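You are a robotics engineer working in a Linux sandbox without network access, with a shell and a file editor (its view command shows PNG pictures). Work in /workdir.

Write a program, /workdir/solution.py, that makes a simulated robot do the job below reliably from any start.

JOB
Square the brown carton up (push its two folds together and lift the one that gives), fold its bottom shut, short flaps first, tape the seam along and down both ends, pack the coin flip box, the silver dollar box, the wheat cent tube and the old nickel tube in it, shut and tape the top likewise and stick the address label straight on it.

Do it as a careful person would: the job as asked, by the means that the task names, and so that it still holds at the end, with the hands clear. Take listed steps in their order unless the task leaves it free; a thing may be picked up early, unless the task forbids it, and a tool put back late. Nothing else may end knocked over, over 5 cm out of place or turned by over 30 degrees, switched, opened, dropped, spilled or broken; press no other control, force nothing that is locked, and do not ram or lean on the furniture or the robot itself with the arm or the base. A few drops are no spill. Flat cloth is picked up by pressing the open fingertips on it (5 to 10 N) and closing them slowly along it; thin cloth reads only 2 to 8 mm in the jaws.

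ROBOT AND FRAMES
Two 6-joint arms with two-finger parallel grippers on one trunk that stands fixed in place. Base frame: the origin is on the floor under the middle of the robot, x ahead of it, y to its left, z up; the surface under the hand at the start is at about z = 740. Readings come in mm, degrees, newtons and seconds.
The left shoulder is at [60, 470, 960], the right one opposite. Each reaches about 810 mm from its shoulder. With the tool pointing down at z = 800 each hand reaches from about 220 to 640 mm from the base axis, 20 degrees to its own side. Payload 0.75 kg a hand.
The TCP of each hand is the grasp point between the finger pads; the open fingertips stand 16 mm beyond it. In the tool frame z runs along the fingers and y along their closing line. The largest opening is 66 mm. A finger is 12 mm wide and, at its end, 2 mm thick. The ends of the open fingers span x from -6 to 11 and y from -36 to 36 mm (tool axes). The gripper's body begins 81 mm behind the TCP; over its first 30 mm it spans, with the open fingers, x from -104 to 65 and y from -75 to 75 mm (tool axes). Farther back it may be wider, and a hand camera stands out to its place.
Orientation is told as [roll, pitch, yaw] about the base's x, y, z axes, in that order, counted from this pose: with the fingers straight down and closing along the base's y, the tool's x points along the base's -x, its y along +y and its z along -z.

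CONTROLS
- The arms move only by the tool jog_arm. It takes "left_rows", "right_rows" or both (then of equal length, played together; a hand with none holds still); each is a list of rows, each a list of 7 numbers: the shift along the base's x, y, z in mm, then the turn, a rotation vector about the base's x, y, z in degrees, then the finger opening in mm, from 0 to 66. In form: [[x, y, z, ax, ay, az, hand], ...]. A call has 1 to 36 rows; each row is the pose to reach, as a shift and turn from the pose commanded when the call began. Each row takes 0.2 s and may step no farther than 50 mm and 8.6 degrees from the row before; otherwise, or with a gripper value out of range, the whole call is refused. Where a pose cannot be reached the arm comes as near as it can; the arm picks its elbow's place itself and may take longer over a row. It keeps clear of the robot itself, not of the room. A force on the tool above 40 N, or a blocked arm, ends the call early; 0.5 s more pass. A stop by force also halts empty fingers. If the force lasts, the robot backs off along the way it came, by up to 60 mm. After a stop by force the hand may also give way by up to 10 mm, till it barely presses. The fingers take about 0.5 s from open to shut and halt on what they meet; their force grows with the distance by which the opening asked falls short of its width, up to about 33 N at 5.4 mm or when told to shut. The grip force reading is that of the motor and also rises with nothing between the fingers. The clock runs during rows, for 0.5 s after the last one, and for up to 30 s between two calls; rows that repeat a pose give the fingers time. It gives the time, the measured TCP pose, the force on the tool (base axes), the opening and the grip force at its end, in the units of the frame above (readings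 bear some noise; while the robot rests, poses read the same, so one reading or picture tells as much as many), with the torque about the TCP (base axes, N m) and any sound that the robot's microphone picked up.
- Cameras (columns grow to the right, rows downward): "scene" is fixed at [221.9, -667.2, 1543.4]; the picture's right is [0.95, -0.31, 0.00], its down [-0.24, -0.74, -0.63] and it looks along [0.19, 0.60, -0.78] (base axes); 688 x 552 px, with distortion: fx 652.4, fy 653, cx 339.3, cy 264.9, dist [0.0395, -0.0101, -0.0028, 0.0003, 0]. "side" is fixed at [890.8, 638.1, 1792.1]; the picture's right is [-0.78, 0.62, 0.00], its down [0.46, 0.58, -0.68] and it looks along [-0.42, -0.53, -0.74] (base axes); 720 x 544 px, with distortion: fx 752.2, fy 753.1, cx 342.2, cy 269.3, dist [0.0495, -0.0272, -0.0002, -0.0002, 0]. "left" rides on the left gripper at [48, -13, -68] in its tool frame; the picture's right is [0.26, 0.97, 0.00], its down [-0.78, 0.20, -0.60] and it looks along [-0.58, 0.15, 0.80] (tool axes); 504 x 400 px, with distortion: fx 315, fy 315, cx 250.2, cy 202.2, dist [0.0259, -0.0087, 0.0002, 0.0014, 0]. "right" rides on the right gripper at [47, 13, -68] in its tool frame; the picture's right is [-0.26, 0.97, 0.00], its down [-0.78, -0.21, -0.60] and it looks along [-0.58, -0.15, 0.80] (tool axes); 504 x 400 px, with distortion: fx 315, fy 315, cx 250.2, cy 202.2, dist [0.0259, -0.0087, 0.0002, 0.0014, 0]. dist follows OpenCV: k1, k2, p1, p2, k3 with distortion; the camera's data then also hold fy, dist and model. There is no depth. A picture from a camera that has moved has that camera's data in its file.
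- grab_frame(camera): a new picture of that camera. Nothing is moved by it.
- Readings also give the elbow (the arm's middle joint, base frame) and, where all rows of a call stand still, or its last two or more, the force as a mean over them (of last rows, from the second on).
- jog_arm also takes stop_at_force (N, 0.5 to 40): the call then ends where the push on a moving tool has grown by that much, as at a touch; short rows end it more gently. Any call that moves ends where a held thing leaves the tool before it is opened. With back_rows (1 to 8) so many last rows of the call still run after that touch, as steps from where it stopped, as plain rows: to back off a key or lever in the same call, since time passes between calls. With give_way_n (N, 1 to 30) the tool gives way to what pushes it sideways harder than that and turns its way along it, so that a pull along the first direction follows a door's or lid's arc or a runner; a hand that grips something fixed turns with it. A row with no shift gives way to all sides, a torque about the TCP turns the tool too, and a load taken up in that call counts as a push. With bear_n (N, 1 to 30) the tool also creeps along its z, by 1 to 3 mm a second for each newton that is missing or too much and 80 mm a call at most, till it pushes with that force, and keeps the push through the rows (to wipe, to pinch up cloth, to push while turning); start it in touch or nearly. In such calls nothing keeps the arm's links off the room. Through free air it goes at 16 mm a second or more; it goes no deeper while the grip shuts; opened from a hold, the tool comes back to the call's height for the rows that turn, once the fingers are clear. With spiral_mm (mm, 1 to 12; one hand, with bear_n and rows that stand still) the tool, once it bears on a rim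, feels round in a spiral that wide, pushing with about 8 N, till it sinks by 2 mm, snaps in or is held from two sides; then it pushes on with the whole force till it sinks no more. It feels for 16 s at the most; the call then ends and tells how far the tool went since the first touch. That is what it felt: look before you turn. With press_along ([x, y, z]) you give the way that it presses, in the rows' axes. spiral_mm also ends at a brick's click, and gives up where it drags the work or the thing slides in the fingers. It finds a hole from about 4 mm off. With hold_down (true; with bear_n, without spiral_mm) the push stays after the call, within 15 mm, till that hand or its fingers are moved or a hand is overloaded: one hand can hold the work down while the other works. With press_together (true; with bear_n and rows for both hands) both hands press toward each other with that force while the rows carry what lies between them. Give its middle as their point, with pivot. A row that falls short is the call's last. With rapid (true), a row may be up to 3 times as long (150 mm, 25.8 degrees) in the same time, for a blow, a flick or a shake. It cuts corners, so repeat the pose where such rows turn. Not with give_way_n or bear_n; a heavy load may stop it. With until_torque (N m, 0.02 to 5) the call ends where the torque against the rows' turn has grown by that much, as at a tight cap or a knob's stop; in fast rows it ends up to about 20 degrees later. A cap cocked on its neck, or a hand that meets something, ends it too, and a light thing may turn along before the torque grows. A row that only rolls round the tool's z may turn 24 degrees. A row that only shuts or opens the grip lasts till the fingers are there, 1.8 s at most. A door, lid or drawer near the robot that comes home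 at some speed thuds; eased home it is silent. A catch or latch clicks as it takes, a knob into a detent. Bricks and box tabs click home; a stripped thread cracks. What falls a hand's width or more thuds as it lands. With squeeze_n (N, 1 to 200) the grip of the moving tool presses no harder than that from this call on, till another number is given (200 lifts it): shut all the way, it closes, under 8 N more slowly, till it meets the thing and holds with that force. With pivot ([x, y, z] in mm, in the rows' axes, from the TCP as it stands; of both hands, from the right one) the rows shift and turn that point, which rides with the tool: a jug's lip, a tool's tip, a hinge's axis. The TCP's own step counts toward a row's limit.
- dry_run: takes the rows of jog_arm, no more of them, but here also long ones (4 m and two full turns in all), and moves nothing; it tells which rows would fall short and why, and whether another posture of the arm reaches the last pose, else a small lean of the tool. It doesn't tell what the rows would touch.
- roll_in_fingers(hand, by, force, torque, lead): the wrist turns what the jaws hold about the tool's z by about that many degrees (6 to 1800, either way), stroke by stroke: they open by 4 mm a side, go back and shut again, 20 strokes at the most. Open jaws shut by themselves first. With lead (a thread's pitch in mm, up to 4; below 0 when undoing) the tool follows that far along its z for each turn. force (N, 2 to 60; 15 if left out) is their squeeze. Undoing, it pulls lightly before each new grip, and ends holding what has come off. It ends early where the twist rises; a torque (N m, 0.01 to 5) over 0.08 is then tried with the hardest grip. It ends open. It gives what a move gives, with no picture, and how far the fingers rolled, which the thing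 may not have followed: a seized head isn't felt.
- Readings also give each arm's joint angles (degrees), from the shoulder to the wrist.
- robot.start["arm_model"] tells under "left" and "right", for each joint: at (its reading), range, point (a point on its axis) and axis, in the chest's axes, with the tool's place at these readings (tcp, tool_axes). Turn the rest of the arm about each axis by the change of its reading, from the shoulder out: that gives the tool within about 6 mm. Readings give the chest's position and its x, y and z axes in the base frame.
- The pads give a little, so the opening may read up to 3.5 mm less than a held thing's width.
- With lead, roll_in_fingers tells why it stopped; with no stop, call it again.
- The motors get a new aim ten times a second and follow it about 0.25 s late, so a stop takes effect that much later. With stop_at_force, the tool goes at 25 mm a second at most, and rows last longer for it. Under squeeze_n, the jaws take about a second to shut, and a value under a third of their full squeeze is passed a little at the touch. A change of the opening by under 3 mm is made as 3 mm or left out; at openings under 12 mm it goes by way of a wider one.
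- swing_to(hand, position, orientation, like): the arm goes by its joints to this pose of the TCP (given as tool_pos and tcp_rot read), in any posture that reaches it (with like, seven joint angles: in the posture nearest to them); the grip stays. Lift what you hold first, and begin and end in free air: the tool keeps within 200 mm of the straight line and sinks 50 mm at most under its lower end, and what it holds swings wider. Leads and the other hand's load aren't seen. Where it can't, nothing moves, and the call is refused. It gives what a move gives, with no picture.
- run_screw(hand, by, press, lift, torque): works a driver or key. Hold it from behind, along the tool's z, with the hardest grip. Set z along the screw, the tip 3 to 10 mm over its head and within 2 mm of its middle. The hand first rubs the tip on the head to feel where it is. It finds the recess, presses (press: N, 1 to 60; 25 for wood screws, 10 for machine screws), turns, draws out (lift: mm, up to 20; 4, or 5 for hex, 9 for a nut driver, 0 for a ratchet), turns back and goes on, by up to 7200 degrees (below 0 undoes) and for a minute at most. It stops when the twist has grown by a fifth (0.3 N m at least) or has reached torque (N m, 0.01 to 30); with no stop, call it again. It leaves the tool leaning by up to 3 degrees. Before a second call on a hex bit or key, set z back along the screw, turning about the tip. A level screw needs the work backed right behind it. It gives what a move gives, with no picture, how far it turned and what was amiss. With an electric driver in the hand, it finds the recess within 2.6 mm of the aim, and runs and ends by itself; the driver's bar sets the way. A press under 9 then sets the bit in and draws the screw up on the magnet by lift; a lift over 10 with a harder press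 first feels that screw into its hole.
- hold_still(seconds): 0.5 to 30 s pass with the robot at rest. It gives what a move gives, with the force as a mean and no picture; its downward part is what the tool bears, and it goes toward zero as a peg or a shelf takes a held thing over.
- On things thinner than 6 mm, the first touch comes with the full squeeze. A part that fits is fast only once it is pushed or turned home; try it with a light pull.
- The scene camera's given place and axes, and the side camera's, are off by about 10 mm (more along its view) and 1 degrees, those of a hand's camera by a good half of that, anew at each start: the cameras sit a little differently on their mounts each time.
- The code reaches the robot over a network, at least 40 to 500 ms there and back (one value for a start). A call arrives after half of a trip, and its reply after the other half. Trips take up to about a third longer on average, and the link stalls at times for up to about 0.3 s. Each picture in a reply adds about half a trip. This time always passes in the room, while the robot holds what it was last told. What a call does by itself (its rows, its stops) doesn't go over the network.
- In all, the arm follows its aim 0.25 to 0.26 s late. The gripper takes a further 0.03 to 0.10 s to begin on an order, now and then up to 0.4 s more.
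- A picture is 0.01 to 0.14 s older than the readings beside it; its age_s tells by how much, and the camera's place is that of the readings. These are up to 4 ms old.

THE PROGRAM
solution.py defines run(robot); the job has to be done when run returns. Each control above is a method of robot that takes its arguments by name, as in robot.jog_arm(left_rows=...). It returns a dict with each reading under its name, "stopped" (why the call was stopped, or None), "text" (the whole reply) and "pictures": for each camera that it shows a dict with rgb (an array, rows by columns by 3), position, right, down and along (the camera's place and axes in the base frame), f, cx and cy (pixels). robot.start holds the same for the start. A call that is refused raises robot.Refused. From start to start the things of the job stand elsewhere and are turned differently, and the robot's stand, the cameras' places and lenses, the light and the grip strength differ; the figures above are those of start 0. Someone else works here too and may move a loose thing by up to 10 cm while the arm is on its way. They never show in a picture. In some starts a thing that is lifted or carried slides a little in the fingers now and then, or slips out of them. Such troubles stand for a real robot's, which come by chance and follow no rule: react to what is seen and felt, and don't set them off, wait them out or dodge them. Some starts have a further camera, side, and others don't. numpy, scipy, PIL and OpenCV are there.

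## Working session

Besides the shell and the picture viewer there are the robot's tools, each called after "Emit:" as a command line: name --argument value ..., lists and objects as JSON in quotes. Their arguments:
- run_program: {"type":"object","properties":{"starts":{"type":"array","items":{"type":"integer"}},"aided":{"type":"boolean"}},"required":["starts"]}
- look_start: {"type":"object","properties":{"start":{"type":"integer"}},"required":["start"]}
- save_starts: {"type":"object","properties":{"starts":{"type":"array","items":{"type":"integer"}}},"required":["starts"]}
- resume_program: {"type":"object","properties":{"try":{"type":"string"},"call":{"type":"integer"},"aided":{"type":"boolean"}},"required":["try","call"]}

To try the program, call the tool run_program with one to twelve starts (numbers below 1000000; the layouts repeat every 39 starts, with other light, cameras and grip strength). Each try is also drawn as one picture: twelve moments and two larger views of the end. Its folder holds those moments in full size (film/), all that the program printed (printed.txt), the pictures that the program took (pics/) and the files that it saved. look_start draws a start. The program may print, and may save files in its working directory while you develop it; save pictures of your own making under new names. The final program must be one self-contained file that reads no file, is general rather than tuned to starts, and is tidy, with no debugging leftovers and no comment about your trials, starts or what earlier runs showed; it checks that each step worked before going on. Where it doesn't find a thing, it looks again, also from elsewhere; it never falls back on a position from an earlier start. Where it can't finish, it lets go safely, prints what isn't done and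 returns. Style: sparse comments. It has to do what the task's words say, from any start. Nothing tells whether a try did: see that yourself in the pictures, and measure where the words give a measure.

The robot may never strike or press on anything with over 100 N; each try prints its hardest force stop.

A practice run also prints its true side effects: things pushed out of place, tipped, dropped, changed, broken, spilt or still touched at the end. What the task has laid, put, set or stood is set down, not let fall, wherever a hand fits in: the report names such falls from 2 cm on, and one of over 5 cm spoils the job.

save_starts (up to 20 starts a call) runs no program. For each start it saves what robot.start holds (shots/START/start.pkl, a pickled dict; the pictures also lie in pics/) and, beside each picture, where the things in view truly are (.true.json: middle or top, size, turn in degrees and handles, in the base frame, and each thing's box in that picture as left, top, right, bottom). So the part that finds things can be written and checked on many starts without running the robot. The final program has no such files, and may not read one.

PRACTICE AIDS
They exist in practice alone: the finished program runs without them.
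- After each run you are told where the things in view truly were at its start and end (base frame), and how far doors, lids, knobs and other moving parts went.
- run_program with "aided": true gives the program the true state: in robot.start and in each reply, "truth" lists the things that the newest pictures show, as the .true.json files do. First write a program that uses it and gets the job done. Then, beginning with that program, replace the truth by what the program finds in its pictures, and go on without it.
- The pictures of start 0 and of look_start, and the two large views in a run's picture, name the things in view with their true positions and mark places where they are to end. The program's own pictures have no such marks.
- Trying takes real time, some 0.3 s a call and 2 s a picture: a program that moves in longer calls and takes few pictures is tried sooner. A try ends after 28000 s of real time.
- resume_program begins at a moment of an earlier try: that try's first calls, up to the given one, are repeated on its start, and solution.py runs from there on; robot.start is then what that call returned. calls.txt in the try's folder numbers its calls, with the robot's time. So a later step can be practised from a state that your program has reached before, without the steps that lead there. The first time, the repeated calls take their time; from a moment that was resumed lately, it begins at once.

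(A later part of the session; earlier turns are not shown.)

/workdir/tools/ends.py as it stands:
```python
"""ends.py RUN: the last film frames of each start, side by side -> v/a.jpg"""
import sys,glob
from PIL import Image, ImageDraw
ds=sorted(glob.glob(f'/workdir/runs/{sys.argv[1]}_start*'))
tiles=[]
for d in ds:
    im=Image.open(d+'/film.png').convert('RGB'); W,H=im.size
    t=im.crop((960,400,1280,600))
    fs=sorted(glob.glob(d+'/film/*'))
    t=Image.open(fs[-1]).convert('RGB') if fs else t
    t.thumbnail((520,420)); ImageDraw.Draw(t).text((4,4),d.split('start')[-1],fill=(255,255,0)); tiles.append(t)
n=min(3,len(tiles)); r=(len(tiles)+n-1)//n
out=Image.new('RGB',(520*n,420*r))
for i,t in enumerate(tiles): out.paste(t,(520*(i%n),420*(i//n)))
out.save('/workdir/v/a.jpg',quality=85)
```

Emit:
run_program --starts '[300,301,302,303,304,305,306,307,308,309,310,311]'

```text
start 300: the program ran to its end; ended at 1432 s after 600 calls; force stops 0; side effects: none; picture: runs/121_start300/film.png
truly, at the start (base frame, mm): brown carton middle [494.0, -34.0, 742.0], turned -99.0 degrees; coin flip box middle [366.0, 314.0, 768.0], turned 85.0 degrees; brown carton inside top [452.0, -28.0, 818.0], turned -99.0 degrees; silver dollar box middle [457.0, 307.0, 761.0], turned 85.0 degrees; wheat cent tube middle [397.0, 167.0, 762.0], turned 85.0 degrees; old nickel tube middle [402.0, 227.0, 762.0], turned 85.0 degrees; address label middle [592.0, 255.0, 815.0], turned -77.0 degrees; goods board middle [404.0, 249.0, 744.0], turned 85.0 degrees; label feeder middle [617.0, 261.0, 777.0], turned -77.0 degrees; brown carton front bottom flap middle [408.0, -21.0, 742.0], turned to 0.0 degrees (shut 90.0, open 0.0); brown carton back bottom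 flap middle [386.0, -169.0, 751.0], turned to 0.0 degrees (shut 90.0, open 0.0); brown carton left bottom flap middle [418.0, 13.0, 748.0], turned to 0.0 degrees (shut 90.0, open 0.0); brown carton back wall middle [471.0, -182.0, 751.0], turned to 178.0 degrees (shut 90.0, open 0.0); brown carton left wall middle [499.0, 1.0, 748.0], turned to 2.0 degrees (shut 90.0, open 0.0); brown carton left top flap middle [581.0, -12.0, 748.0], turned to 0.0 degrees (shut 90.0, open 0.0); brown carton front top flap middle [579.0, -47.0, 742.0], turned to 0.0 degrees (shut 90.0, open 0.0)
truly, at the end (base frame, mm): brown carton middle [339.0, -214.0, 790.0], turned 126.0 degrees; address label middle [380.0, -179.0, 840.0], turned -144.0 degrees; brown carton left top flap middle [444.0, -228.0, 834.0], turned to 90.0 degrees (shut 90.0, open 0.0); red tape gun middle [516.0, -391.0, 769.0], turned 20.0 degrees; brown carton front top flap middle [370.0, -191.0, 838.0], turned to 90.3 degrees (shut 90.0, open 0.0); brown carton left wall middle [467.0, -258.0, 790.0], turned to 89.6 degrees (shut 90.0, open 0.0); goods board middle [404.0, 249.0, 744.0], turned 85.0 degrees; label feeder middle [617.0, 261.0, 777.0], turned -77.0 degrees; brown carton back top flap middle [432.0, -145.0, 838.0], turned to 90.1 degrees (shut 90.0, open 0.0)
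truly, parts that move: brown carton front bottom flap turns from 90 (shut) to 0 (open) degrees: 0 at the start, -0.4 to 90.3 on the way, 90 at the end; brown carton back bottom flap turns from 90 (shut) to 0 (open) degrees: 0 at the start, -2 to 90.3 on the way, 90 at the end; brown carton left bottom flap turns from 90 (shut) to 0 (open) degrees: 0 at the start, 0 to 154.6 on the way, 89.7 at the end; brown carton back wall turns from 90 (shut) to 0 (open) degrees: 178 at the start, 45 to 178 on the way, 90.4 at the end; brown carton left wall turns from 90 (shut) to 0 (open) degrees: 2 at the start, 2 to 135 on the way, 89.6 at the end; brown carton left top flap turns from 90 (shut) to 0 (open) degrees: 0 at the start, -0.3 to 139.7 on the way, 90 at the end; brown carton front top flap turns from 90 (shut) to 0 (open) degrees: 0 at the start, -2.5 to 90.3 on the way, 90.3 at the end; brown carton back top flap turns from 90 (shut) to 0 (open) degrees: 0 at the start, -3.3 to 90.3 on the way, 90.1 at the end

start 301: the program ran to its end; ended at 1166 s after 543 calls; force stops 0; side effects: none; picture: runs/121_start301/film.png
truly, at the start (base frame, mm): brown carton middle [396.0, -164.0, 742.0], turned -71.0 degrees; coin flip box middle [298.0, 253.0, 768.0], turned 86.0 degrees; brown carton inside top [356.0, -178.0, 818.0], turned -71.0 degrees; silver dollar box middle [390.0, 247.0, 761.0], turned 86.0 degrees; wheat cent tube middle [333.0, 107.0, 762.0], turned 86.0 degrees; old nickel tube middle [336.0, 167.0, 762.0], turned 86.0 degrees; address label middle [524.0, 65.0, 815.0], turned -69.0 degrees; brown carton left bottom flap middle [307.0, -158.0, 748.0], turned to 0.0 degrees (shut 90.0, open 0.0); brown carton left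 wall middle [385.0, -131.0, 748.0], turned to 2.0 degrees (shut 90.0, open 0.0); brown carton front bottom flap middle [315.0, -192.0, 742.0], turned to 0.0 degrees (shut 90.0, open 0.0); brown carton left top flap middle [463.0, -104.0, 748.0], turned to 0.0 degrees (shut 90.0, open 0.0); goods board middle [338.0, 189.0, 744.0], turned 86.0 degrees; brown carton front top flap middle [478.0, -136.0, 742.0], turned to 0.0 degrees (shut 90.0, open 0.0); brown carton back bottom flap middle [364.0, -334.0, 751.0], turned to 0.0 degrees (shut 90.0, open 0.0); brown carton back wall middle [445.0, -306.0, 751.0], turned to 178.0 degrees (shut 90.0, open 0.0); label feeder middle [548.0, 74.0, 777.0], turned -69.0 degrees
truly, at the end (base frame, mm): brown carton middle [369.0, -206.0, 790.0], turned 129.0 degrees; address label middle [412.0, -171.0, 840.0], turned -140.0 degrees; red tape gun middle [432.0, -604.0, 769.0], turned -9.0 degrees; brown carton left top flap middle [473.0, -214.0, 834.0], turned to 90.0 degrees (shut 90.0, open 0.0); brown carton front top flap middle [399.0, -182.0, 838.0], turned to 90.3 degrees (shut 90.0, open 0.0); brown carton left wall middle [498.0, -243.0, 790.0], turned to 88.5 degrees (shut 90.0, open 0.0); goods board middle [338.0, 189.0, 744.0], turned 86.0 degrees
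truly, parts that move: brown carton left bottom flap turns from 90 (shut) to 0 (open) degrees: 0 at the start, -2.9 to 156.5 on the way, 89.7 at the end; brown carton left wall turns from 90 (shut) to 0 (open) degrees: 2 at the start, 2 to 135 on the way, 88.5 at the end; brown carton front bottom flap turns from 90 (shut) to 0 (open) degrees: 0 at the start, -1.5 to 90.4 on the way, 90.1 at the end; brown carton left top flap turns from 90 (shut) to 0 (open) degrees: 0 at the start, -1 to 139.7 on the way, 90 at the end; brown carton front top flap turns from 90 (shut) to 0 (open) degrees: 0 at the start, 0 to 90.3 on the way, 90.3 at the end; brown carton back bottom flap turns from 90 (shut) to 0 (open) degrees: 0 at the start, -1.6 to 90.4 on the way, 90 at the end; brown carton back wall turns from 90 (shut) to 0 (open) degrees: 178 at the start, 45 to 178 on the way, 91.5 at the end; brown carton back top flap turns from 90 (shut) to 0 (open) degrees: 0 at the start, -4.6 to 90.3 on the way, 90.1 at the end

start 302: the program ran to its end; ended at 1242 s after 576 calls; force stops 0; side effects: none; picture: runs/121_start302/film.png
truly, at the start (base frame, mm): brown carton middle [409.0, -163.0, 742.0], turned -92.0 degrees; coin flip box middle [302.0, 216.0, 768.0], turned 101.0 degrees; brown carton inside top [367.0, -161.0, 818.0], turned -92.0 degrees; silver dollar box middle [392.0, 234.0, 761.0], turned 101.0 degrees; wheat cent tube middle [373.0, 83.0, 762.0], turned 101.0 degrees; old nickel tube middle [361.0, 142.0, 762.0], turned 101.0 degrees; address label middle [547.0, 97.0, 815.0], turned -116.0 degrees; brown carton left wall middle [411.0, -128.0, 748.0], turned to 2.0 degrees (shut 90.0, open 0.0); brown carton left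 bottom flap middle [328.0, -124.0, 748.0], turned to 0.0 degrees (shut 90.0, open 0.0); brown carton front bottom flap middle [323.0, -159.0, 742.0], turned to 0.0 degrees (shut 90.0, open 0.0); brown carton left top flap middle [493.0, -131.0, 748.0], turned to 0.0 degrees (shut 90.0, open 0.0); brown carton back wall middle [403.0, -312.0, 751.0], turned to 178.0 degrees (shut 90.0, open 0.0); brown carton front top flap middle [496.0, -166.0, 742.0], turned to 0.0 degrees (shut 90.0, open 0.0); brown carton back bottom flap middle [317.0, -309.0, 751.0], turned to 0.0 degrees (shut 90.0, open 0.0); brown carton right wall middle [402.0, -348.0, 744.0], turned to 2.0 degrees (shut 90.0, open 0.0); brown carton back top flap middle [490.0, -316.0, 751.0], turned to 0.0 degrees (shut 90.0, open 0.0)
truly, at the end (base frame, mm): brown carton middle [357.0, -211.0, 790.0], turned 129.0 degrees; address label middle [399.0, -176.0, 840.0], turned -140.0 degrees; red tape gun middle [431.0, -600.0, 769.0], turned 2.0 degrees; brown carton left top flap middle [462.0, -219.0, 834.0], turned to 90.0 degrees (shut 90.0, open 0.0); brown carton front top flap middle [386.0, -187.0, 838.0], turned to 90.3 degrees (shut 90.0, open 0.0); brown carton left wall middle [487.0, -249.0, 790.0], turned to 89.5 degrees (shut 90.0, open 0.0)
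truly, parts that move: brown carton left wall turns from 90 (shut) to 0 (open) degrees: 2 at the start, 2 to 135 on the way, 89.5 at the end; brown carton left bottom flap turns from 90 (shut) to 0 (open) degrees: 0 at the start, -2.1 to 153.6 on the way, 89.7 at the end; brown carton front bottom flap turns from 90 (shut) to 0 (open) degrees: 0 at the start, -2.1 to 90.3 on the way, 90 at the end; brown carton left top flap turns from 90 (shut) to 0 (open) degrees: 0 at the start, -3 to 139.7 on the way, 90 at the end; brown carton back wall turns from 90 (shut) to 0 (open) degrees: 178 at the start, 45 to 178 on the way, 90.5 at the end; brown carton front top flap turns from 90 (shut) to 0 (open) degrees: 0 at the start, 0 to 90.4 on the way, 90.3 at the end; brown carton back bottom flap turns from 90 (shut) to 0 (open) degrees: 0 at the start, -1.7 to 90.3 on the way, 90 at the end; brown carton right wall turns from 90 (shut) to 0 (open) degrees: 2 at the start, 2 to 135 on the way, 89.5 at the end

start 303: the program ran to its end; ended at 1141 s after 532 calls; force stops 0; side effects: none; picture: runs/121_start303/film.png
truly, at the start (base frame, mm): brown carton middle [449.0, -133.0, 742.0], turned -122.0 degrees; coin flip box middle [414.0, 137.0, 768.0], turned -85.0 degrees; brown carton inside top [414.0, -111.0, 818.0], turned -122.0 degrees; silver dollar box middle [323.0, 129.0, 761.0], turned -85.0 degrees; wheat cent tube middle [359.0, 277.0, 762.0], turned -85.0 degrees; old nickel tube middle [364.0, 217.0, 762.0], turned -85.0 degrees; address label middle [566.0, 196.0, 815.0], turned -97.0 degrees; brown carton left bottom flap middle [399.0, -59.0, 748.0], turned to 0.0 degrees (shut 90.0, open 0.0); brown carton front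 bottom flap middle [376.0, -87.0, 742.0], turned to 0.0 degrees (shut 90.0, open 0.0); goods board middle [365.0, 195.0, 744.0], turned -85.0 degrees; brown carton back bottom flap middle [296.0, -213.0, 751.0], turned to 0.0 degrees (shut 90.0, open 0.0); brown carton left wall middle [468.0, -104.0, 748.0], turned to 2.0 degrees (shut 90.0, open 0.0); brown carton back wall middle [369.0, -260.0, 751.0], turned to 178.0 degrees (shut 90.0, open 0.0); brown carton left top flap middle [538.0, -148.0, 748.0], turned to 0.0 degrees (shut 90.0, open 0.0); brown carton front top flap middle [522.0, -180.0, 742.0], turned to 0.0 degrees (shut 90.0, open 0.0); brown carton back top flap middle [442.0, -306.0, 751.0], turned to 0.0 degrees (shut 90.0, open 0.0)
truly, at the end (base frame, mm): brown carton middle [371.0, -208.0, 790.0], turned 127.0 degrees; address label middle [414.0, -174.0, 840.0], turned -142.0 degrees; red tape gun middle [453.0, -478.0, 769.0], turned 32.0 degrees; brown carton left top flap middle [476.0, -220.0, 834.0], turned to 90.0 degrees (shut 90.0, open 0.0); brown carton front top flap middle [401.0, -185.0, 838.0], turned to 90.3 degrees (shut 90.0, open 0.0); brown carton left wall middle [499.0, -250.0, 790.0], turned to 89.4 degrees (shut 90.0, open 0.0); goods board middle [365.0, 195.0, 744.0], turned -85.0 degrees; label feeder middle [592.0, 193.0, 777.0], turned -97.0 degrees
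truly, parts that move: brown carton left bottom flap turns from 90 (shut) to 0 (open) degrees: 0 at the start, -4.6 to 154.1 on the way, 89.7 at the end; brown carton front bottom flap turns from 90 (shut) to 0 (open) degrees: 0 at the start, -0.5 to 90.3 on the way, 90 at the end; brown carton back bottom flap turns from 90 (shut) to 0 (open) degrees: 0 at the start, -2.4 to 90.4 on the way, 90 at the end; brown carton left wall turns from 90 (shut) to 0 (open) degrees: 2 at the start, 2 to 135 on the way, 89.4 at the end; brown carton back wall turns from 90 (shut) to 0 (open) degrees: 178 at the start, 45 to 178 on the way, 90.6 at the end; brown carton left top flap turns from 90 (shut) to 0 (open) degrees: 0 at the start, -3.1 to 139.7 on the way, 90 at the end; brown carton front top flap turns from 90 (shut) to 0 (open) degrees: 0 at the start, -1 to 90.6 on the way, 90.3 at the end; brown carton back top flap turns from 90 (shut) to 0 (open) degrees: 0 at the start, -4.2 to 90.5 on the way, 90.2 at the end

start 304: the program ran to its end; ended at 1291 s after 589 calls; force stops 0; side effects: none; picture: runs/121_start304/film.png
truly, at the start (base frame, mm): brown carton middle [429.0, -88.0, 742.0], turned -93.0 degrees; coin flip box middle [398.0, 153.0, 768.0], turned -84.0 degrees; brown carton inside top [387.0, -85.0, 818.0], turned -93.0 degrees; silver dollar box middle [307.0, 143.0, 761.0], turned -84.0 degrees; wheat cent tube middle [339.0, 291.0, 762.0], turned -84.0 degrees; old nickel tube middle [346.0, 232.0, 762.0], turned -84.0 degrees; address label middle [545.0, 162.0, 815.0], turned -81.0 degrees; brown carton left bottom flap middle [349.0, -48.0, 748.0], turned to 0.0 degrees (shut 90.0, open 0.0); brown carton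 front bottom flap middle [343.0, -83.0, 742.0], turned to 0.0 degrees (shut 90.0, open 0.0); brown carton left wall middle [431.0, -53.0, 748.0], turned to 2.0 degrees (shut 90.0, open 0.0); brown carton back bottom flap middle [335.0, -233.0, 751.0], turned to 0.0 degrees (shut 90.0, open 0.0); brown carton back wall middle [421.0, -237.0, 751.0], turned to 178.0 degrees (shut 90.0, open 0.0); brown carton left top flap middle [514.0, -57.0, 748.0], turned to 0.0 degrees (shut 90.0, open 0.0); goods board middle [348.0, 210.0, 744.0], turned -84.0 degrees; brown carton front top flap middle [516.0, -92.0, 742.0], turned to 0.0 degrees (shut 90.0, open 0.0); brown carton back top flap middle [508.0, -242.0, 751.0], turned to 0.0 degrees (shut 90.0, open 0.0)
truly, at the end (base frame, mm): brown carton middle [376.0, -205.0, 790.0], turned 128.0 degrees; address label middle [417.0, -170.0, 840.0], turned -141.0 degrees; red tape gun middle [462.0, -539.0, 769.0], turned 8.0 degrees; brown carton left top flap middle [482.0, -215.0, 834.0], turned to 90.0 degrees (shut 90.0, open 0.0); brown carton front top flap middle [407.0, -182.0, 838.0], turned to 90.3 degrees (shut 90.0, open 0.0); brown carton left wall middle [506.0, -245.0, 790.0], turned to 89.5 degrees (shut 90.0, open 0.0); goods board middle [348.0, 210.0, 744.0], turned -84.0 degrees
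truly, parts that move: brown carton left bottom flap turns from 90 (shut) to 0 (open) degrees: 0 at the start, -4 to 155.2 on the way, 89.7 at the end; brown carton front bottom flap turns from 90 (shut) to 0 (open) degrees: 0 at the start, -0.8 to 90.3 on the way, 90.1 at the end; brown carton left wall turns from 90 (shut) to 0 (open) degrees: 2 at the start, 2 to 135 on the way, 89.5 at the end; brown carton back bottom flap turns from 90 (shut) to 0 (open) degrees: 0 at the start, -1.8 to 90.3 on the way, 90 at the end; brown carton back wall turns from 90 (shut) to 0 (open) degrees: 178 at the start, 45 to 178 on the way, 90.5 at the end; brown carton left top flap turns from 90 (shut) to 0 (open) degrees: 0 at the start, -1.9 to 139.6 on the way, 90 at the end; brown carton front top flap turns from 90 (shut) to 0 (open) degrees: 0 at the start, 0 to 90.4 on the way, 90.3 at the end; brown carton back top flap turns from 90 (shut) to 0 (open) degrees: 0 at the start, -4.1 to 90.4 on the way, 90.1 at the end

start 305: the program ran to its end; ended at 1328 s after 603 calls; force stops 0; side effects: none; picture: runs/121_start305/film.png
truly, at the start (base frame, mm): brown carton middle [430.0, -169.0, 742.0], turned -110.0 degrees; coin flip box middle [362.0, 212.0, 768.0], turned 60.0 degrees; brown carton inside top [390.0, -154.0, 818.0], turned -110.0 degrees; silver dollar box middle [442.0, 166.0, 761.0], turned 60.0 degrees; wheat cent tube middle [328.0, 65.0, 762.0], turned 60.0 degrees; old nickel tube middle [358.0, 117.0, 762.0], turned 60.0 degrees; address label middle [554.0, 27.0, 815.0], turned -90.0 degrees; brown carton left bottom flap middle [365.0, -107.0, 748.0], turned to 0.0 degrees (shut 90.0, open 0.0); brown carton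 front bottom flap middle [349.0, -139.0, 742.0], turned to 0.0 degrees (shut 90.0, open 0.0); goods board middle [369.0, 136.0, 744.0], turned 60.0 degrees; brown carton left wall middle [442.0, -136.0, 748.0], turned to 2.0 degrees (shut 90.0, open 0.0); brown carton back bottom flap middle [297.0, -280.0, 751.0], turned to 0.0 degrees (shut 90.0, open 0.0); brown carton back wall middle [378.0, -309.0, 751.0], turned to 178.0 degrees (shut 90.0, open 0.0); brown carton right bottom flap middle [289.0, -314.0, 744.0], turned to -0.0 degrees (shut 90.0, open 0.0); brown carton left top flap middle [519.0, -164.0, 748.0], turned to 0.0 degrees (shut 90.0, open 0.0); brown carton front top flap middle [511.0, -199.0, 742.0], turned to 0.0 degrees (shut 90.0, open 0.0)
truly, at the end (base frame, mm): brown carton middle [374.0, -215.0, 790.0], turned 124.0 degrees; address label middle [416.0, -184.0, 840.0], turned -146.0 degrees; red tape gun middle [477.0, -593.0, 769.0], turned 8.0 degrees; brown carton left top flap middle [478.0, -233.0, 834.0], turned to 90.0 degrees (shut 90.0, open 0.0); brown carton front top flap middle [406.0, -193.0, 838.0], turned to 90.3 degrees (shut 90.0, open 0.0); brown carton left wall middle [500.0, -265.0, 790.0], turned to 89.5 degrees (shut 90.0, open 0.0); brown carton back top flap middle [470.0, -150.0, 838.0], turned to 90.1 degrees (shut 90.0, open 0.0)
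truly, parts that move: brown carton left bottom flap turns from 90 (shut) to 0 (open) degrees: 0 at the start, -2.1 to 154.4 on the way, 89.7 at the end; brown carton front bottom flap turns from 90 (shut) to 0 (open) degrees: 0 at the start, -1 to 90.3 on the way, 90 at the end; brown carton left wall turns from 90 (shut) to 0 (open) degrees: 2 at the start, 2 to 135 on the way, 89.5 at the end; brown carton back bottom flap turns from 90 (shut) to 0 (open) degrees: 0 at the start, -1.7 to 90.4 on the way, 90 at the end; brown carton back wall turns from 90 (shut) to 0 (open) degrees: 178 at the start, 45 to 178 on the way, 90.5 at the end; brown carton right bottom flap turns from 90 (shut) to 0 (open) degrees: -0 at the start, -1.2 to 154.4 on the way, 89.8 at the end; brown carton left top flap turns from 90 (shut) to 0 (open) degrees: 0 at the start, -2.8 to 139.7 on the way, 90 at the end; brown carton front top flap turns from 90 (shut) to 0 (open) degrees: 0 at the start, 0 to 90.3 on the way, 90.3 at the end

start 306: the program ran to its end; ended at 1314 s after 611 calls; force stops 0; side effects: none; picture: runs/121_start306/film.png
truly, at the start (base frame, mm): brown carton middle [479.0, -84.0, 742.0], turned -77.0 degrees; coin flip box middle [456.0, 189.0, 768.0], turned 0.0 degrees; brown carton inside top [438.0, -93.0, 818.0], turned -77.0 degrees; silver dollar box middle [456.0, 97.0, 761.0], turned 0.0 degrees; wheat cent tube middle [312.0, 145.0, 762.0], turned 0.0 degrees; old nickel tube middle [372.0, 145.0, 762.0], turned 0.0 degrees; address label middle [623.0, 147.0, 815.0], turned -111.0 degrees; brown carton left bottom flap middle [391.0, -67.0, 748.0], turned to 0.0 degrees (shut 90.0, open 0.0); brown carton front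 bottom flap middle [394.0, -102.0, 742.0], turned to 0.0 degrees (shut 90.0, open 0.0); goods board middle [394.0, 144.0, 744.0], turned 0.0 degrees; brown carton left wall middle [471.0, -49.0, 748.0], turned to 2.0 degrees (shut 90.0, open 0.0); brown carton back bottom flap middle [427.0, -249.0, 751.0], turned to 0.0 degrees (shut 90.0, open 0.0); brown carton right bottom flap middle [438.0, -282.0, 744.0], turned to -0.0 degrees (shut 90.0, open 0.0); brown carton back wall middle [511.0, -230.0, 751.0], turned to 178.0 degrees (shut 90.0, open 0.0); brown carton left top flap middle [552.0, -31.0, 748.0], turned to 0.0 degrees (shut 90.0, open 0.0); brown carton front top flap middle [563.0, -65.0, 742.0], turned to 0.0 degrees (shut 90.0, open 0.0)
truly, at the end (base frame, mm): brown carton middle [365.0, -211.0, 790.0], turned 126.0 degrees; address label middle [412.0, -180.0, 840.0], turned -143.0 degrees; red tape gun middle [470.0, -526.0, 769.0], turned 20.0 degrees; brown carton left top flap middle [471.0, -225.0, 834.0], turned to 89.9 degrees (shut 90.0, open 0.0); brown carton front top flap middle [396.0, -188.0, 838.0], turned to 90.3 degrees (shut 90.0, open 0.0); brown carton left wall middle [493.0, -255.0, 790.0], turned to 89.6 degrees (shut 90.0, open 0.0)
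truly, parts that move: brown carton left bottom flap turns from 90 (shut) to 0 (open) degrees: 0 at the start, -1.1 to 153.7 on the way, 89.7 at the end; brown carton front bottom flap turns from 90 (shut) to 0 (open) degrees: 0 at the start, -1.2 to 90.3 on the way, 90 at the end; brown carton left wall turns from 90 (shut) to 0 (open) degrees: 2 at the start, 2 to 135 on the way, 89.6 at the end; brown carton back bottom flap turns from 90 (shut) to 0 (open) degrees: 0 at the start, -1.7 to 90.3 on the way, 90 at the end; brown carton right bottom flap turns from 90 (shut) to 0 (open) degrees: -0 at the start, -2.4 to 154.2 on the way, 89.7 at the end; brown carton back wall turns from 90 (shut) to 0 (open) degrees: 178 at the start, 45 to 178 on the way, 90.4 at the end; brown carton left top flap turns from 90 (shut) to 0 (open) degrees: 0 at the start, -1.4 to 139.7 on the way, 89.9 at the end; brown carton front top flap turns from 90 (shut) to 0 (open) degrees: 0 at the start, 0 to 90.4 on the way, 90.3 at the end

start 307: the program ran to its end; ended at 1708 s after 660 calls; force stops 0; side effects: none; picture: runs/121_start307/film.png
truly, at the start (base frame, mm): brown carton middle [440.0, -99.0, 742.0], turned -89.0 degrees; coin flip box middle [447.0, 195.0, 768.0], turned 2.0 degrees; brown carton inside top [398.0, -100.0, 818.0], turned -89.0 degrees; silver dollar box middle [450.0, 103.0, 761.0], turned 2.0 degrees; wheat cent tube middle [304.0, 147.0, 762.0], turned 2.0 degrees; old nickel tube middle [364.0, 149.0, 762.0], turned 2.0 degrees; address label middle [571.0, 213.0, 815.0], turned -100.0 degrees; brown carton left bottom flap middle [357.0, -66.0, 748.0], turned to 0.0 degrees (shut 90.0, open 0.0); brown carton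 front bottom flap middle [353.0, -101.0, 742.0], turned to 0.0 degrees (shut 90.0, open 0.0); brown carton left wall middle [439.0, -64.0, 748.0], turned to 2.0 degrees (shut 90.0, open 0.0); brown carton back bottom flap middle [356.0, -251.0, 751.0], turned to 0.0 degrees (shut 90.0, open 0.0); goods board middle [386.0, 149.0, 744.0], turned 2.0 degrees; brown carton back wall middle [443.0, -249.0, 751.0], turned to 178.0 degrees (shut 90.0, open 0.0); brown carton right bottom flap middle [361.0, -286.0, 744.0], turned to -0.0 degrees (shut 90.0, open 0.0); brown carton left top flap middle [521.0, -63.0, 748.0], turned to 0.0 degrees (shut 90.0, open 0.0); brown carton front top flap middle [526.0, -98.0, 742.0], turned to 0.0 degrees (shut 90.0, open 0.0)
truly, at the end (base frame, mm): brown carton middle [372.0, -194.0, 790.0], turned 128.0 degrees; address label middle [412.0, -160.0, 840.0], turned -142.0 degrees; red tape gun middle [476.0, -431.0, 769.0], turned 15.0 degrees; brown carton left top flap middle [477.0, -204.0, 834.0], turned to 90.0 degrees (shut 90.0, open 0.0); brown carton front top flap middle [402.0, -170.0, 838.0], turned to 90.3 degrees (shut 90.0, open 0.0); brown carton left wall middle [501.0, -234.0, 790.0], turned to 89.6 degrees (shut 90.0, open 0.0); label feeder middle [597.0, 209.0, 777.0], turned -100.0 degrees
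truly, parts that move: brown carton left bottom flap turns from 90 (shut) to 0 (open) degrees: 0 at the start, -2.2 to 154.8 on the way, 89.7 at the end; brown carton front bottom flap turns from 90 (shut) to 0 (open) degrees: 0 at the start, -0.4 to 90.4 on the way, 90 at the end; brown carton left wall turns from 90 (shut) to 0 (open) degrees: 2 at the start, 2 to 135 on the way, 89.6 at the end; brown carton back bottom flap turns from 90 (shut) to 0 (open) degrees: 0 at the start, -2.1 to 90.4 on the way, 90 at the end; brown carton back wall turns from 90 (shut) to 0 (open) degrees: 178 at the start, 45 to 178 on the way, 90.4 at the end; brown carton right bottom flap turns from 90 (shut) to 0 (open) degrees: -0 at the start, -0.5 to 155.1 on the way, 89.7 at the end; brown carton left top flap turns from 90 (shut) to 0 (open) degrees: 0 at the start, -2.8 to 139.7 on the way, 90 at the end; brown carton front top flap turns from 90 (shut) to 0 (open) degrees: 0 at the start, -1.1 to 90.3 on the way, 90.3 at the end

start 308: the program ran to its end; ended at 1300 s after 576 calls; force stops 0; side effects: none; picture: runs/121_start308/film.png
truly, at the start (base frame, mm): brown carton middle [451.0, -81.0, 742.0], turned -84.0 degrees; coin flip box middle [325.0, 411.0, 768.0], turned 77.0 degrees; brown carton inside top [409.0, -86.0, 818.0], turned -84.0 degrees; silver dollar box middle [415.0, 390.0, 761.0], turned 77.0 degrees; wheat cent tube middle [334.0, 261.0, 762.0], turned 77.0 degrees; old nickel tube middle [348.0, 319.0, 762.0], turned 77.0 degrees; address label middle [576.0, 205.0, 815.0], turned -99.0 degrees; brown carton left bottom flap middle [365.0, -55.0, 748.0], turned to 0.0 degrees (shut 90.0, open 0.0); goods board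 middle [354.0, 341.0, 744.0], turned 77.0 degrees; brown carton front bottom flap middle [365.0, -91.0, 742.0], turned to 0.0 degrees (shut 90.0, open 0.0); brown carton left wall middle [447.0, -46.0, 748.0], turned to 2.0 degrees (shut 90.0, open 0.0); label feeder middle [602.0, 201.0, 777.0], turned -99.0 degrees; brown carton left top flap middle [529.0, -37.0, 748.0], turned to 0.0 degrees (shut 90.0, open 0.0); brown carton back bottom flap middle [382.0, -240.0, 751.0], turned to 0.0 degrees (shut 90.0, open 0.0); brown carton front top flap middle [536.0, -71.0, 742.0], turned to 0.0 degrees (shut 90.0, open 0.0); brown carton back wall middle [467.0, -230.0, 751.0], turned to 178.0 degrees (shut 90.0, open 0.0)
truly, at the end (base frame, mm): brown carton middle [387.0, -208.0, 790.0], turned 127.0 degrees; address label middle [427.0, -174.0, 840.0], turned -144.0 degrees; red tape gun middle [468.0, -449.0, 769.0], turned 20.0 degrees; goods board middle [354.0, 341.0, 744.0], turned 77.0 degrees; brown carton left top flap middle [492.0, -221.0, 834.0], turned to 90.0 degrees (shut 90.0, open 0.0); brown carton front top flap middle [418.0, -185.0, 838.0], turned to 90.3 degrees (shut 90.0, open 0.0); brown carton left wall middle [515.0, -251.0, 790.0], turned to 89.4 degrees (shut 90.0, open 0.0); label feeder middle [602.0, 201.0, 777.0], turned -99.0 degrees
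truly, parts that move: brown carton left bottom flap turns from 90 (shut) to 0 (open) degrees: 0 at the start, -2 to 155.8 on the way, 89.7 at the end; brown carton front bottom flap turns from 90 (shut) to 0 (open) degrees: 0 at the start, 0 to 90.3 on the way, 90 at the end; brown carton left wall turns from 90 (shut) to 0 (open) degrees: 2 at the start, 2 to 135 on the way, 89.4 at the end; brown carton left top flap turns from 90 (shut) to 0 (open) degrees: 0 at the start, -4.7 to 139.7 on the way, 90 at the end; brown carton back bottom flap turns from 90 (shut) to 0 (open) degrees: 0 at the start, -1.7 to 90.3 on the way, 90 at the end; brown carton front top flap turns from 90 (shut) to 0 (open) degrees: 0 at the start, -0.8 to 90.5 on the way, 90.3 at the end; brown carton back wall turns from 90 (shut) to 0 (open) degrees: 178 at the start, 45 to 178 on the way, 90.6 at the end; brown carton right bottom flap turns from 90 (shut) to 0 (open) degrees: -0 at the start, -0.2 to 155.9 on the way, 89.7 at the end

start 309: the program ran to its end; ended at 1264 s after 575 calls; force stops 0; side effects: none; picture: runs/121_start309/film.png
truly, at the start (base frame, mm): brown carton middle [474.0, -132.0, 742.0], turned -88.0 degrees; coin flip box middle [489.0, 119.0, 768.0], turned -91.0 degrees; brown carton inside top [432.0, -134.0, 818.0], turned -88.0 degrees; silver dollar box middle [397.0, 120.0, 761.0], turned -91.0 degrees; wheat cent tube middle [447.0, 263.0, 762.0], turned -91.0 degrees; old nickel tube middle [447.0, 203.0, 762.0], turned -91.0 degrees; address label middle [630.0, 119.0, 815.0], turned -66.0 degrees; brown carton left bottom flap middle [391.0, -100.0, 748.0], turned to 0.0 degrees (shut 90.0, open 0.0); brown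 carton front bottom flap middle [388.0, -135.0, 742.0], turned to 0.0 degrees (shut 90.0, open 0.0); brown carton left wall middle [473.0, -97.0, 748.0], turned to 2.0 degrees (shut 90.0, open 0.0); brown carton back bottom flap middle [393.0, -285.0, 751.0], turned to 0.0 degrees (shut 90.0, open 0.0); brown carton back wall middle [479.0, -282.0, 751.0], turned to 178.0 degrees (shut 90.0, open 0.0); brown carton left top flap middle [555.0, -95.0, 748.0], turned to 0.0 degrees (shut 90.0, open 0.0); brown carton front top flap middle [560.0, -130.0, 742.0], turned to 0.0 degrees (shut 90.0, open 0.0); brown carton back top flap middle [565.0, -279.0, 751.0], turned to 0.0 degrees (shut 90.0, open 0.0); goods board middle [446.0, 181.0, 744.0], turned -91.0 degrees
truly, at the end (base frame, mm): brown carton middle [372.0, -204.0, 790.0], turned 126.0 degrees; address label middle [412.0, -173.0, 840.0], turned -143.0 degrees; red tape gun middle [513.0, -479.0, 769.0], turned 11.0 degrees; brown carton left top flap middle [477.0, -217.0, 834.0], turned to 90.0 degrees (shut 90.0, open 0.0); brown carton front top flap middle [403.0, -181.0, 838.0], turned to 90.3 degrees (shut 90.0, open 0.0); brown carton left wall middle [500.0, -247.0, 790.0], turned to 89.1 degrees (shut 90.0, open 0.0); goods board middle [446.0, 181.0, 744.0], turned -91.0 degrees
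truly, parts that move: brown carton left bottom flap turns from 90 (shut) to 0 (open) degrees: 0 at the start, -1.9 to 154.6 on the way, 89.7 at the end; brown carton front bottom flap turns from 90 (shut) to 0 (open) degrees: 0 at the start, -0.6 to 90.3 on the way, 90 at the end; brown carton left wall turns from 90 (shut) to 0 (open) degrees: 2 at the start, 2 to 135 on the way, 89.1 at the end; brown carton back bottom flap turns from 90 (shut) to 0 (open) degrees: 0 at the start, -1.7 to 90.3 on the way, 90 at the end; brown carton back wall turns from 90 (shut) to 0 (open) degrees: 178 at the start, 45 to 178 on the way, 90.9 at the end; brown carton left top flap turns from 90 (shut) to 0 (open) degrees: 0 at the start, -3.2 to 140 on the way, 90 at the end; brown carton front top flap turns from 90 (shut) to 0 (open) degrees: 0 at the start, 0 to 90.5 on the way, 90.3 at the end; brown carton back top flap turns from 90 (shut) to 0 (open) degrees: 0 at the start, -3.3 to 90.5 on the way, 90.1 at the end

start 310: the program ran to its end; ended at 1618 s after 664 calls; force stops 0; side effects: none; picture: runs/121_start310/film.png
truly, at the start (base frame, mm): brown carton middle [375.0, -90.0, 742.0], turned -81.0 degrees; coin flip box middle [372.0, 292.0, 768.0], turned 72.0 degrees; brown carton inside top [333.0, -96.0, 818.0], turned -81.0 degrees; silver dollar box middle [459.0, 263.0, 761.0], turned 72.0 degrees; wheat cent tube middle [368.0, 142.0, 762.0], turned 72.0 degrees; old nickel tube middle [387.0, 199.0, 762.0], turned 72.0 degrees; address label middle [586.0, 147.0, 815.0], turned -73.0 degrees; brown carton left wall middle [370.0, -55.0, 748.0], turned to 2.0 degrees (shut 90.0, open 0.0); goods board middle [394.0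, 220.0, 744.0], turned 72.0 degrees; brown carton left bottom flap middle [288.0, -68.0, 748.0], turned to 0.0 degrees (shut 90.0, open 0.0); brown carton front bottom flap middle [290.0, -103.0, 742.0], turned to 0.0 degrees (shut 90.0, open 0.0); brown carton left top flap middle [451.0, -43.0, 748.0], turned to 0.0 degrees (shut 90.0, open 0.0); brown carton front top flap middle [460.0, -77.0, 742.0], turned to 0.0 degrees (shut 90.0, open 0.0); brown carton back wall middle [397.0, -238.0, 751.0], turned to 178.0 degrees (shut 90.0, open 0.0); brown carton back bottom flap middle [312.0, -251.0, 751.0], turned to 0.0 degrees (shut 90.0, open 0.0); brown carton back top flap middle [483.0, -225.0, 751.0], turned to 0.0 degrees (shut 90.0, open 0.0)
truly, at the end (base frame, mm): brown carton middle [376.0, -210.0, 790.0], turned 129.0 degrees; address label middle [420.0, -176.0, 840.0], turned -141.0 degrees; red tape gun middle [455.0, -503.0, 769.0], turned 7.0 degrees; brown carton left top flap middle [482.0, -218.0, 834.0], turned to 90.0 degrees (shut 90.0, open 0.0); brown carton front top flap middle [406.0, -186.0, 838.0], turned to 90.3 degrees (shut 90.0, open 0.0); goods board middle [394.0, 220.0, 744.0], turned 72.0 degrees; brown carton left wall middle [506.0, -248.0, 790.0], turned to 89.6 degrees (shut 90.0, open 0.0)
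truly, parts that move: brown carton left wall turns from 90 (shut) to 0 (open) degrees: 2 at the start, 2 to 135 on the way, 89.6 at the end; brown carton left bottom flap turns from 90 (shut) to 0 (open) degrees: 0 at the start, -2.5 to 154.6 on the way, 89.7 at the end; brown carton front bottom flap turns from 90 (shut) to 0 (open) degrees: 0 at the start, -1 to 90.3 on the way, 90 at the end; brown carton left top flap turns from 90 (shut) to 0 (open) degrees: 0 at the start, -2.5 to 139.7 on the way, 90 at the end; brown carton front top flap turns from 90 (shut) to 0 (open) degrees: 0 at the start, 0 to 90.3 on the way, 90.3 at the end; brown carton back wall turns from 90 (shut) to 0 (open) degrees: 178 at the start, 45 to 178 on the way, 90.4 at the end; brown carton back bottom flap turns from 90 (shut) to 0 (open) degrees: 0 at the start, -1.6 to 90.4 on the way, 90 at the end; brown carton back top flap turns from 90 (shut) to 0 (open) degrees: 0 at the start, -4.3 to 90.3 on the way, 90.1 at the end

start 311: the program ran to its end; ended at 1362 s after 608 calls; force stops 0; side effects: none; picture: runs/121_start311/film.png
truly, at the start (base frame, mm): brown carton middle [437.0, -21.0, 742.0], turned -68.0 degrees; coin flip box middle [312.0, 366.0, 768.0], turned 110.0 degrees; brown carton inside top [398.0, -36.0, 818.0], turned -68.0 degrees; silver dollar box middle [398.0, 397.0, 761.0], turned 110.0 degrees; wheat cent tube middle [402.0, 246.0, 762.0], turned 110.0 degrees; old nickel tube middle [381.0, 302.0, 762.0], turned 110.0 degrees; address label middle [584.0, 251.0, 815.0], turned -56.0 degrees; brown carton left bottom flap middle [347.0, -19.0, 748.0], turned to 0.0 degrees (shut 90.0, open 0.0); brown carton front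 bottom flap middle [357.0, -53.0, 742.0], turned to 0.0 degrees (shut 90.0, open 0.0); brown carton left wall middle [423.0, 12.0, 748.0], turned to 2.0 degrees (shut 90.0, open 0.0); brown carton back bottom flap middle [413.0, -192.0, 751.0], turned to 0.0 degrees (shut 90.0, open 0.0); goods board middle [374.0, 323.0, 744.0], turned 110.0 degrees; brown carton left top flap middle [500.0, 43.0, 748.0], turned to 0.0 degrees (shut 90.0, open 0.0); brown carton front top flap middle [517.0, 12.0, 742.0], turned to 0.0 degrees (shut 90.0, open 0.0); brown carton back wall middle [493.0, -159.0, 751.0], turned to 178.0 degrees (shut 90.0, open 0.0); brown carton right bottom flap middle [430.0, -223.0, 744.0], turned to -0.0 degrees (shut 90.0, open 0.0)
truly, at the end (base frame, mm): brown carton middle [365.0, -196.0, 790.0], turned 128.0 degrees; address label middle [407.0, -165.0, 840.0], turned -141.0 degrees; red tape gun middle [467.0, -361.0, 769.0], turned 25.0 degrees; goods board middle [374.0, 323.0, 744.0], turned 110.0 degrees; brown carton left top flap middle [470.0, -206.0, 834.0], turned to 90.0 degrees (shut 90.0, open 0.0); label feeder middle [605.0, 265.0, 777.0], turned -56.0 degrees; brown carton front top flap middle [395.0, -173.0, 838.0], turned to 90.3 degrees (shut 90.0, open 0.0); brown carton left wall middle [494.0, -236.0, 790.0], turned to 89.5 degrees (shut 90.0, open 0.0)
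truly, parts that move: brown carton left bottom flap turns from 90 (shut) to 0 (open) degrees: 0 at the start, -3 to 155.3 on the way, 89.7 at the end; brown carton front bottom flap turns from 90 (shut) to 0 (open) degrees: 0 at the start, -3 to 90.4 on the way, 90.1 at the end; brown carton left wall turns from 90 (shut) to 0 (open) degrees: 2 at the start, 2 to 135 on the way, 89.5 at the end; brown carton back bottom flap turns from 90 (shut) to 0 (open) degrees: 0 at the start, -1.6 to 90.4 on the way, 90 at the end; brown carton left top flap turns from 90 (shut) to 0 (open) degrees: 0 at the start, -1.6 to 139.9 on the way, 90 at the end; brown carton front top flap turns from 90 (shut) to 0 (open) degrees: 0 at the start, 0 to 90.4 on the way, 90.3 at the end; brown carton back wall turns from 90 (shut) to 0 (open) degrees: 178 at the start, 45 to 178 on the way, 90.5 at the end; brown carton right bottom flap turns from 90 (shut) to 0 (open) degrees: -0 at the start, -1.4 to 155.7 on the way, 89.7 at the end
```

```bash
cd /workdir && for d in runs/121_start*; do echo "$d: printed=[$(cat $d/printed.txt | head -3)] pics=$(ls $d/pics | wc -l)"; done; python3 tools/ends.py 121; head -5 runs/121_start307/calls.txt; ls runs/121_start307; ls runs/121_start307/pics | head -8; ls runs/121_start307/pics | tail -8
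```

```text
runs/121_start300: printed=[] pics=396
runs/121_start301: printed=[] pics=368
runs/121_start302: printed=[] pics=408
runs/121_start303: printed=[] pics=368
runs/121_start304: printed=[] pics=422
runs/121_start305: printed=[] pics=422
runs/121_start306: printed=[] pics=426
runs/121_start307: printed=[] pics=458
runs/121_start308: printed=[] pics=402
runs/121_start309: printed=[] pics=394
runs/121_start310: printed=[] pics=458
runs/121_start311: printed=[] pics=410
1 1.1 s swing_to
2 2.2 s swing_to
3 6.4 s jog_arm
4 11.9 s jog_arm
5 12.3 s grab_frame
calls.txt
film
film.png
pics
printed.txt
solution.py
000_left.json
000_left.png
000_right.json
000_right.png
000_scene.json
000_scene.png
000_side.json
000_side.png
691_left.json
691_left.png
693_right.json
693_right.png
694_scene.json
694_scene.png
695_side.json
695_side.png
```

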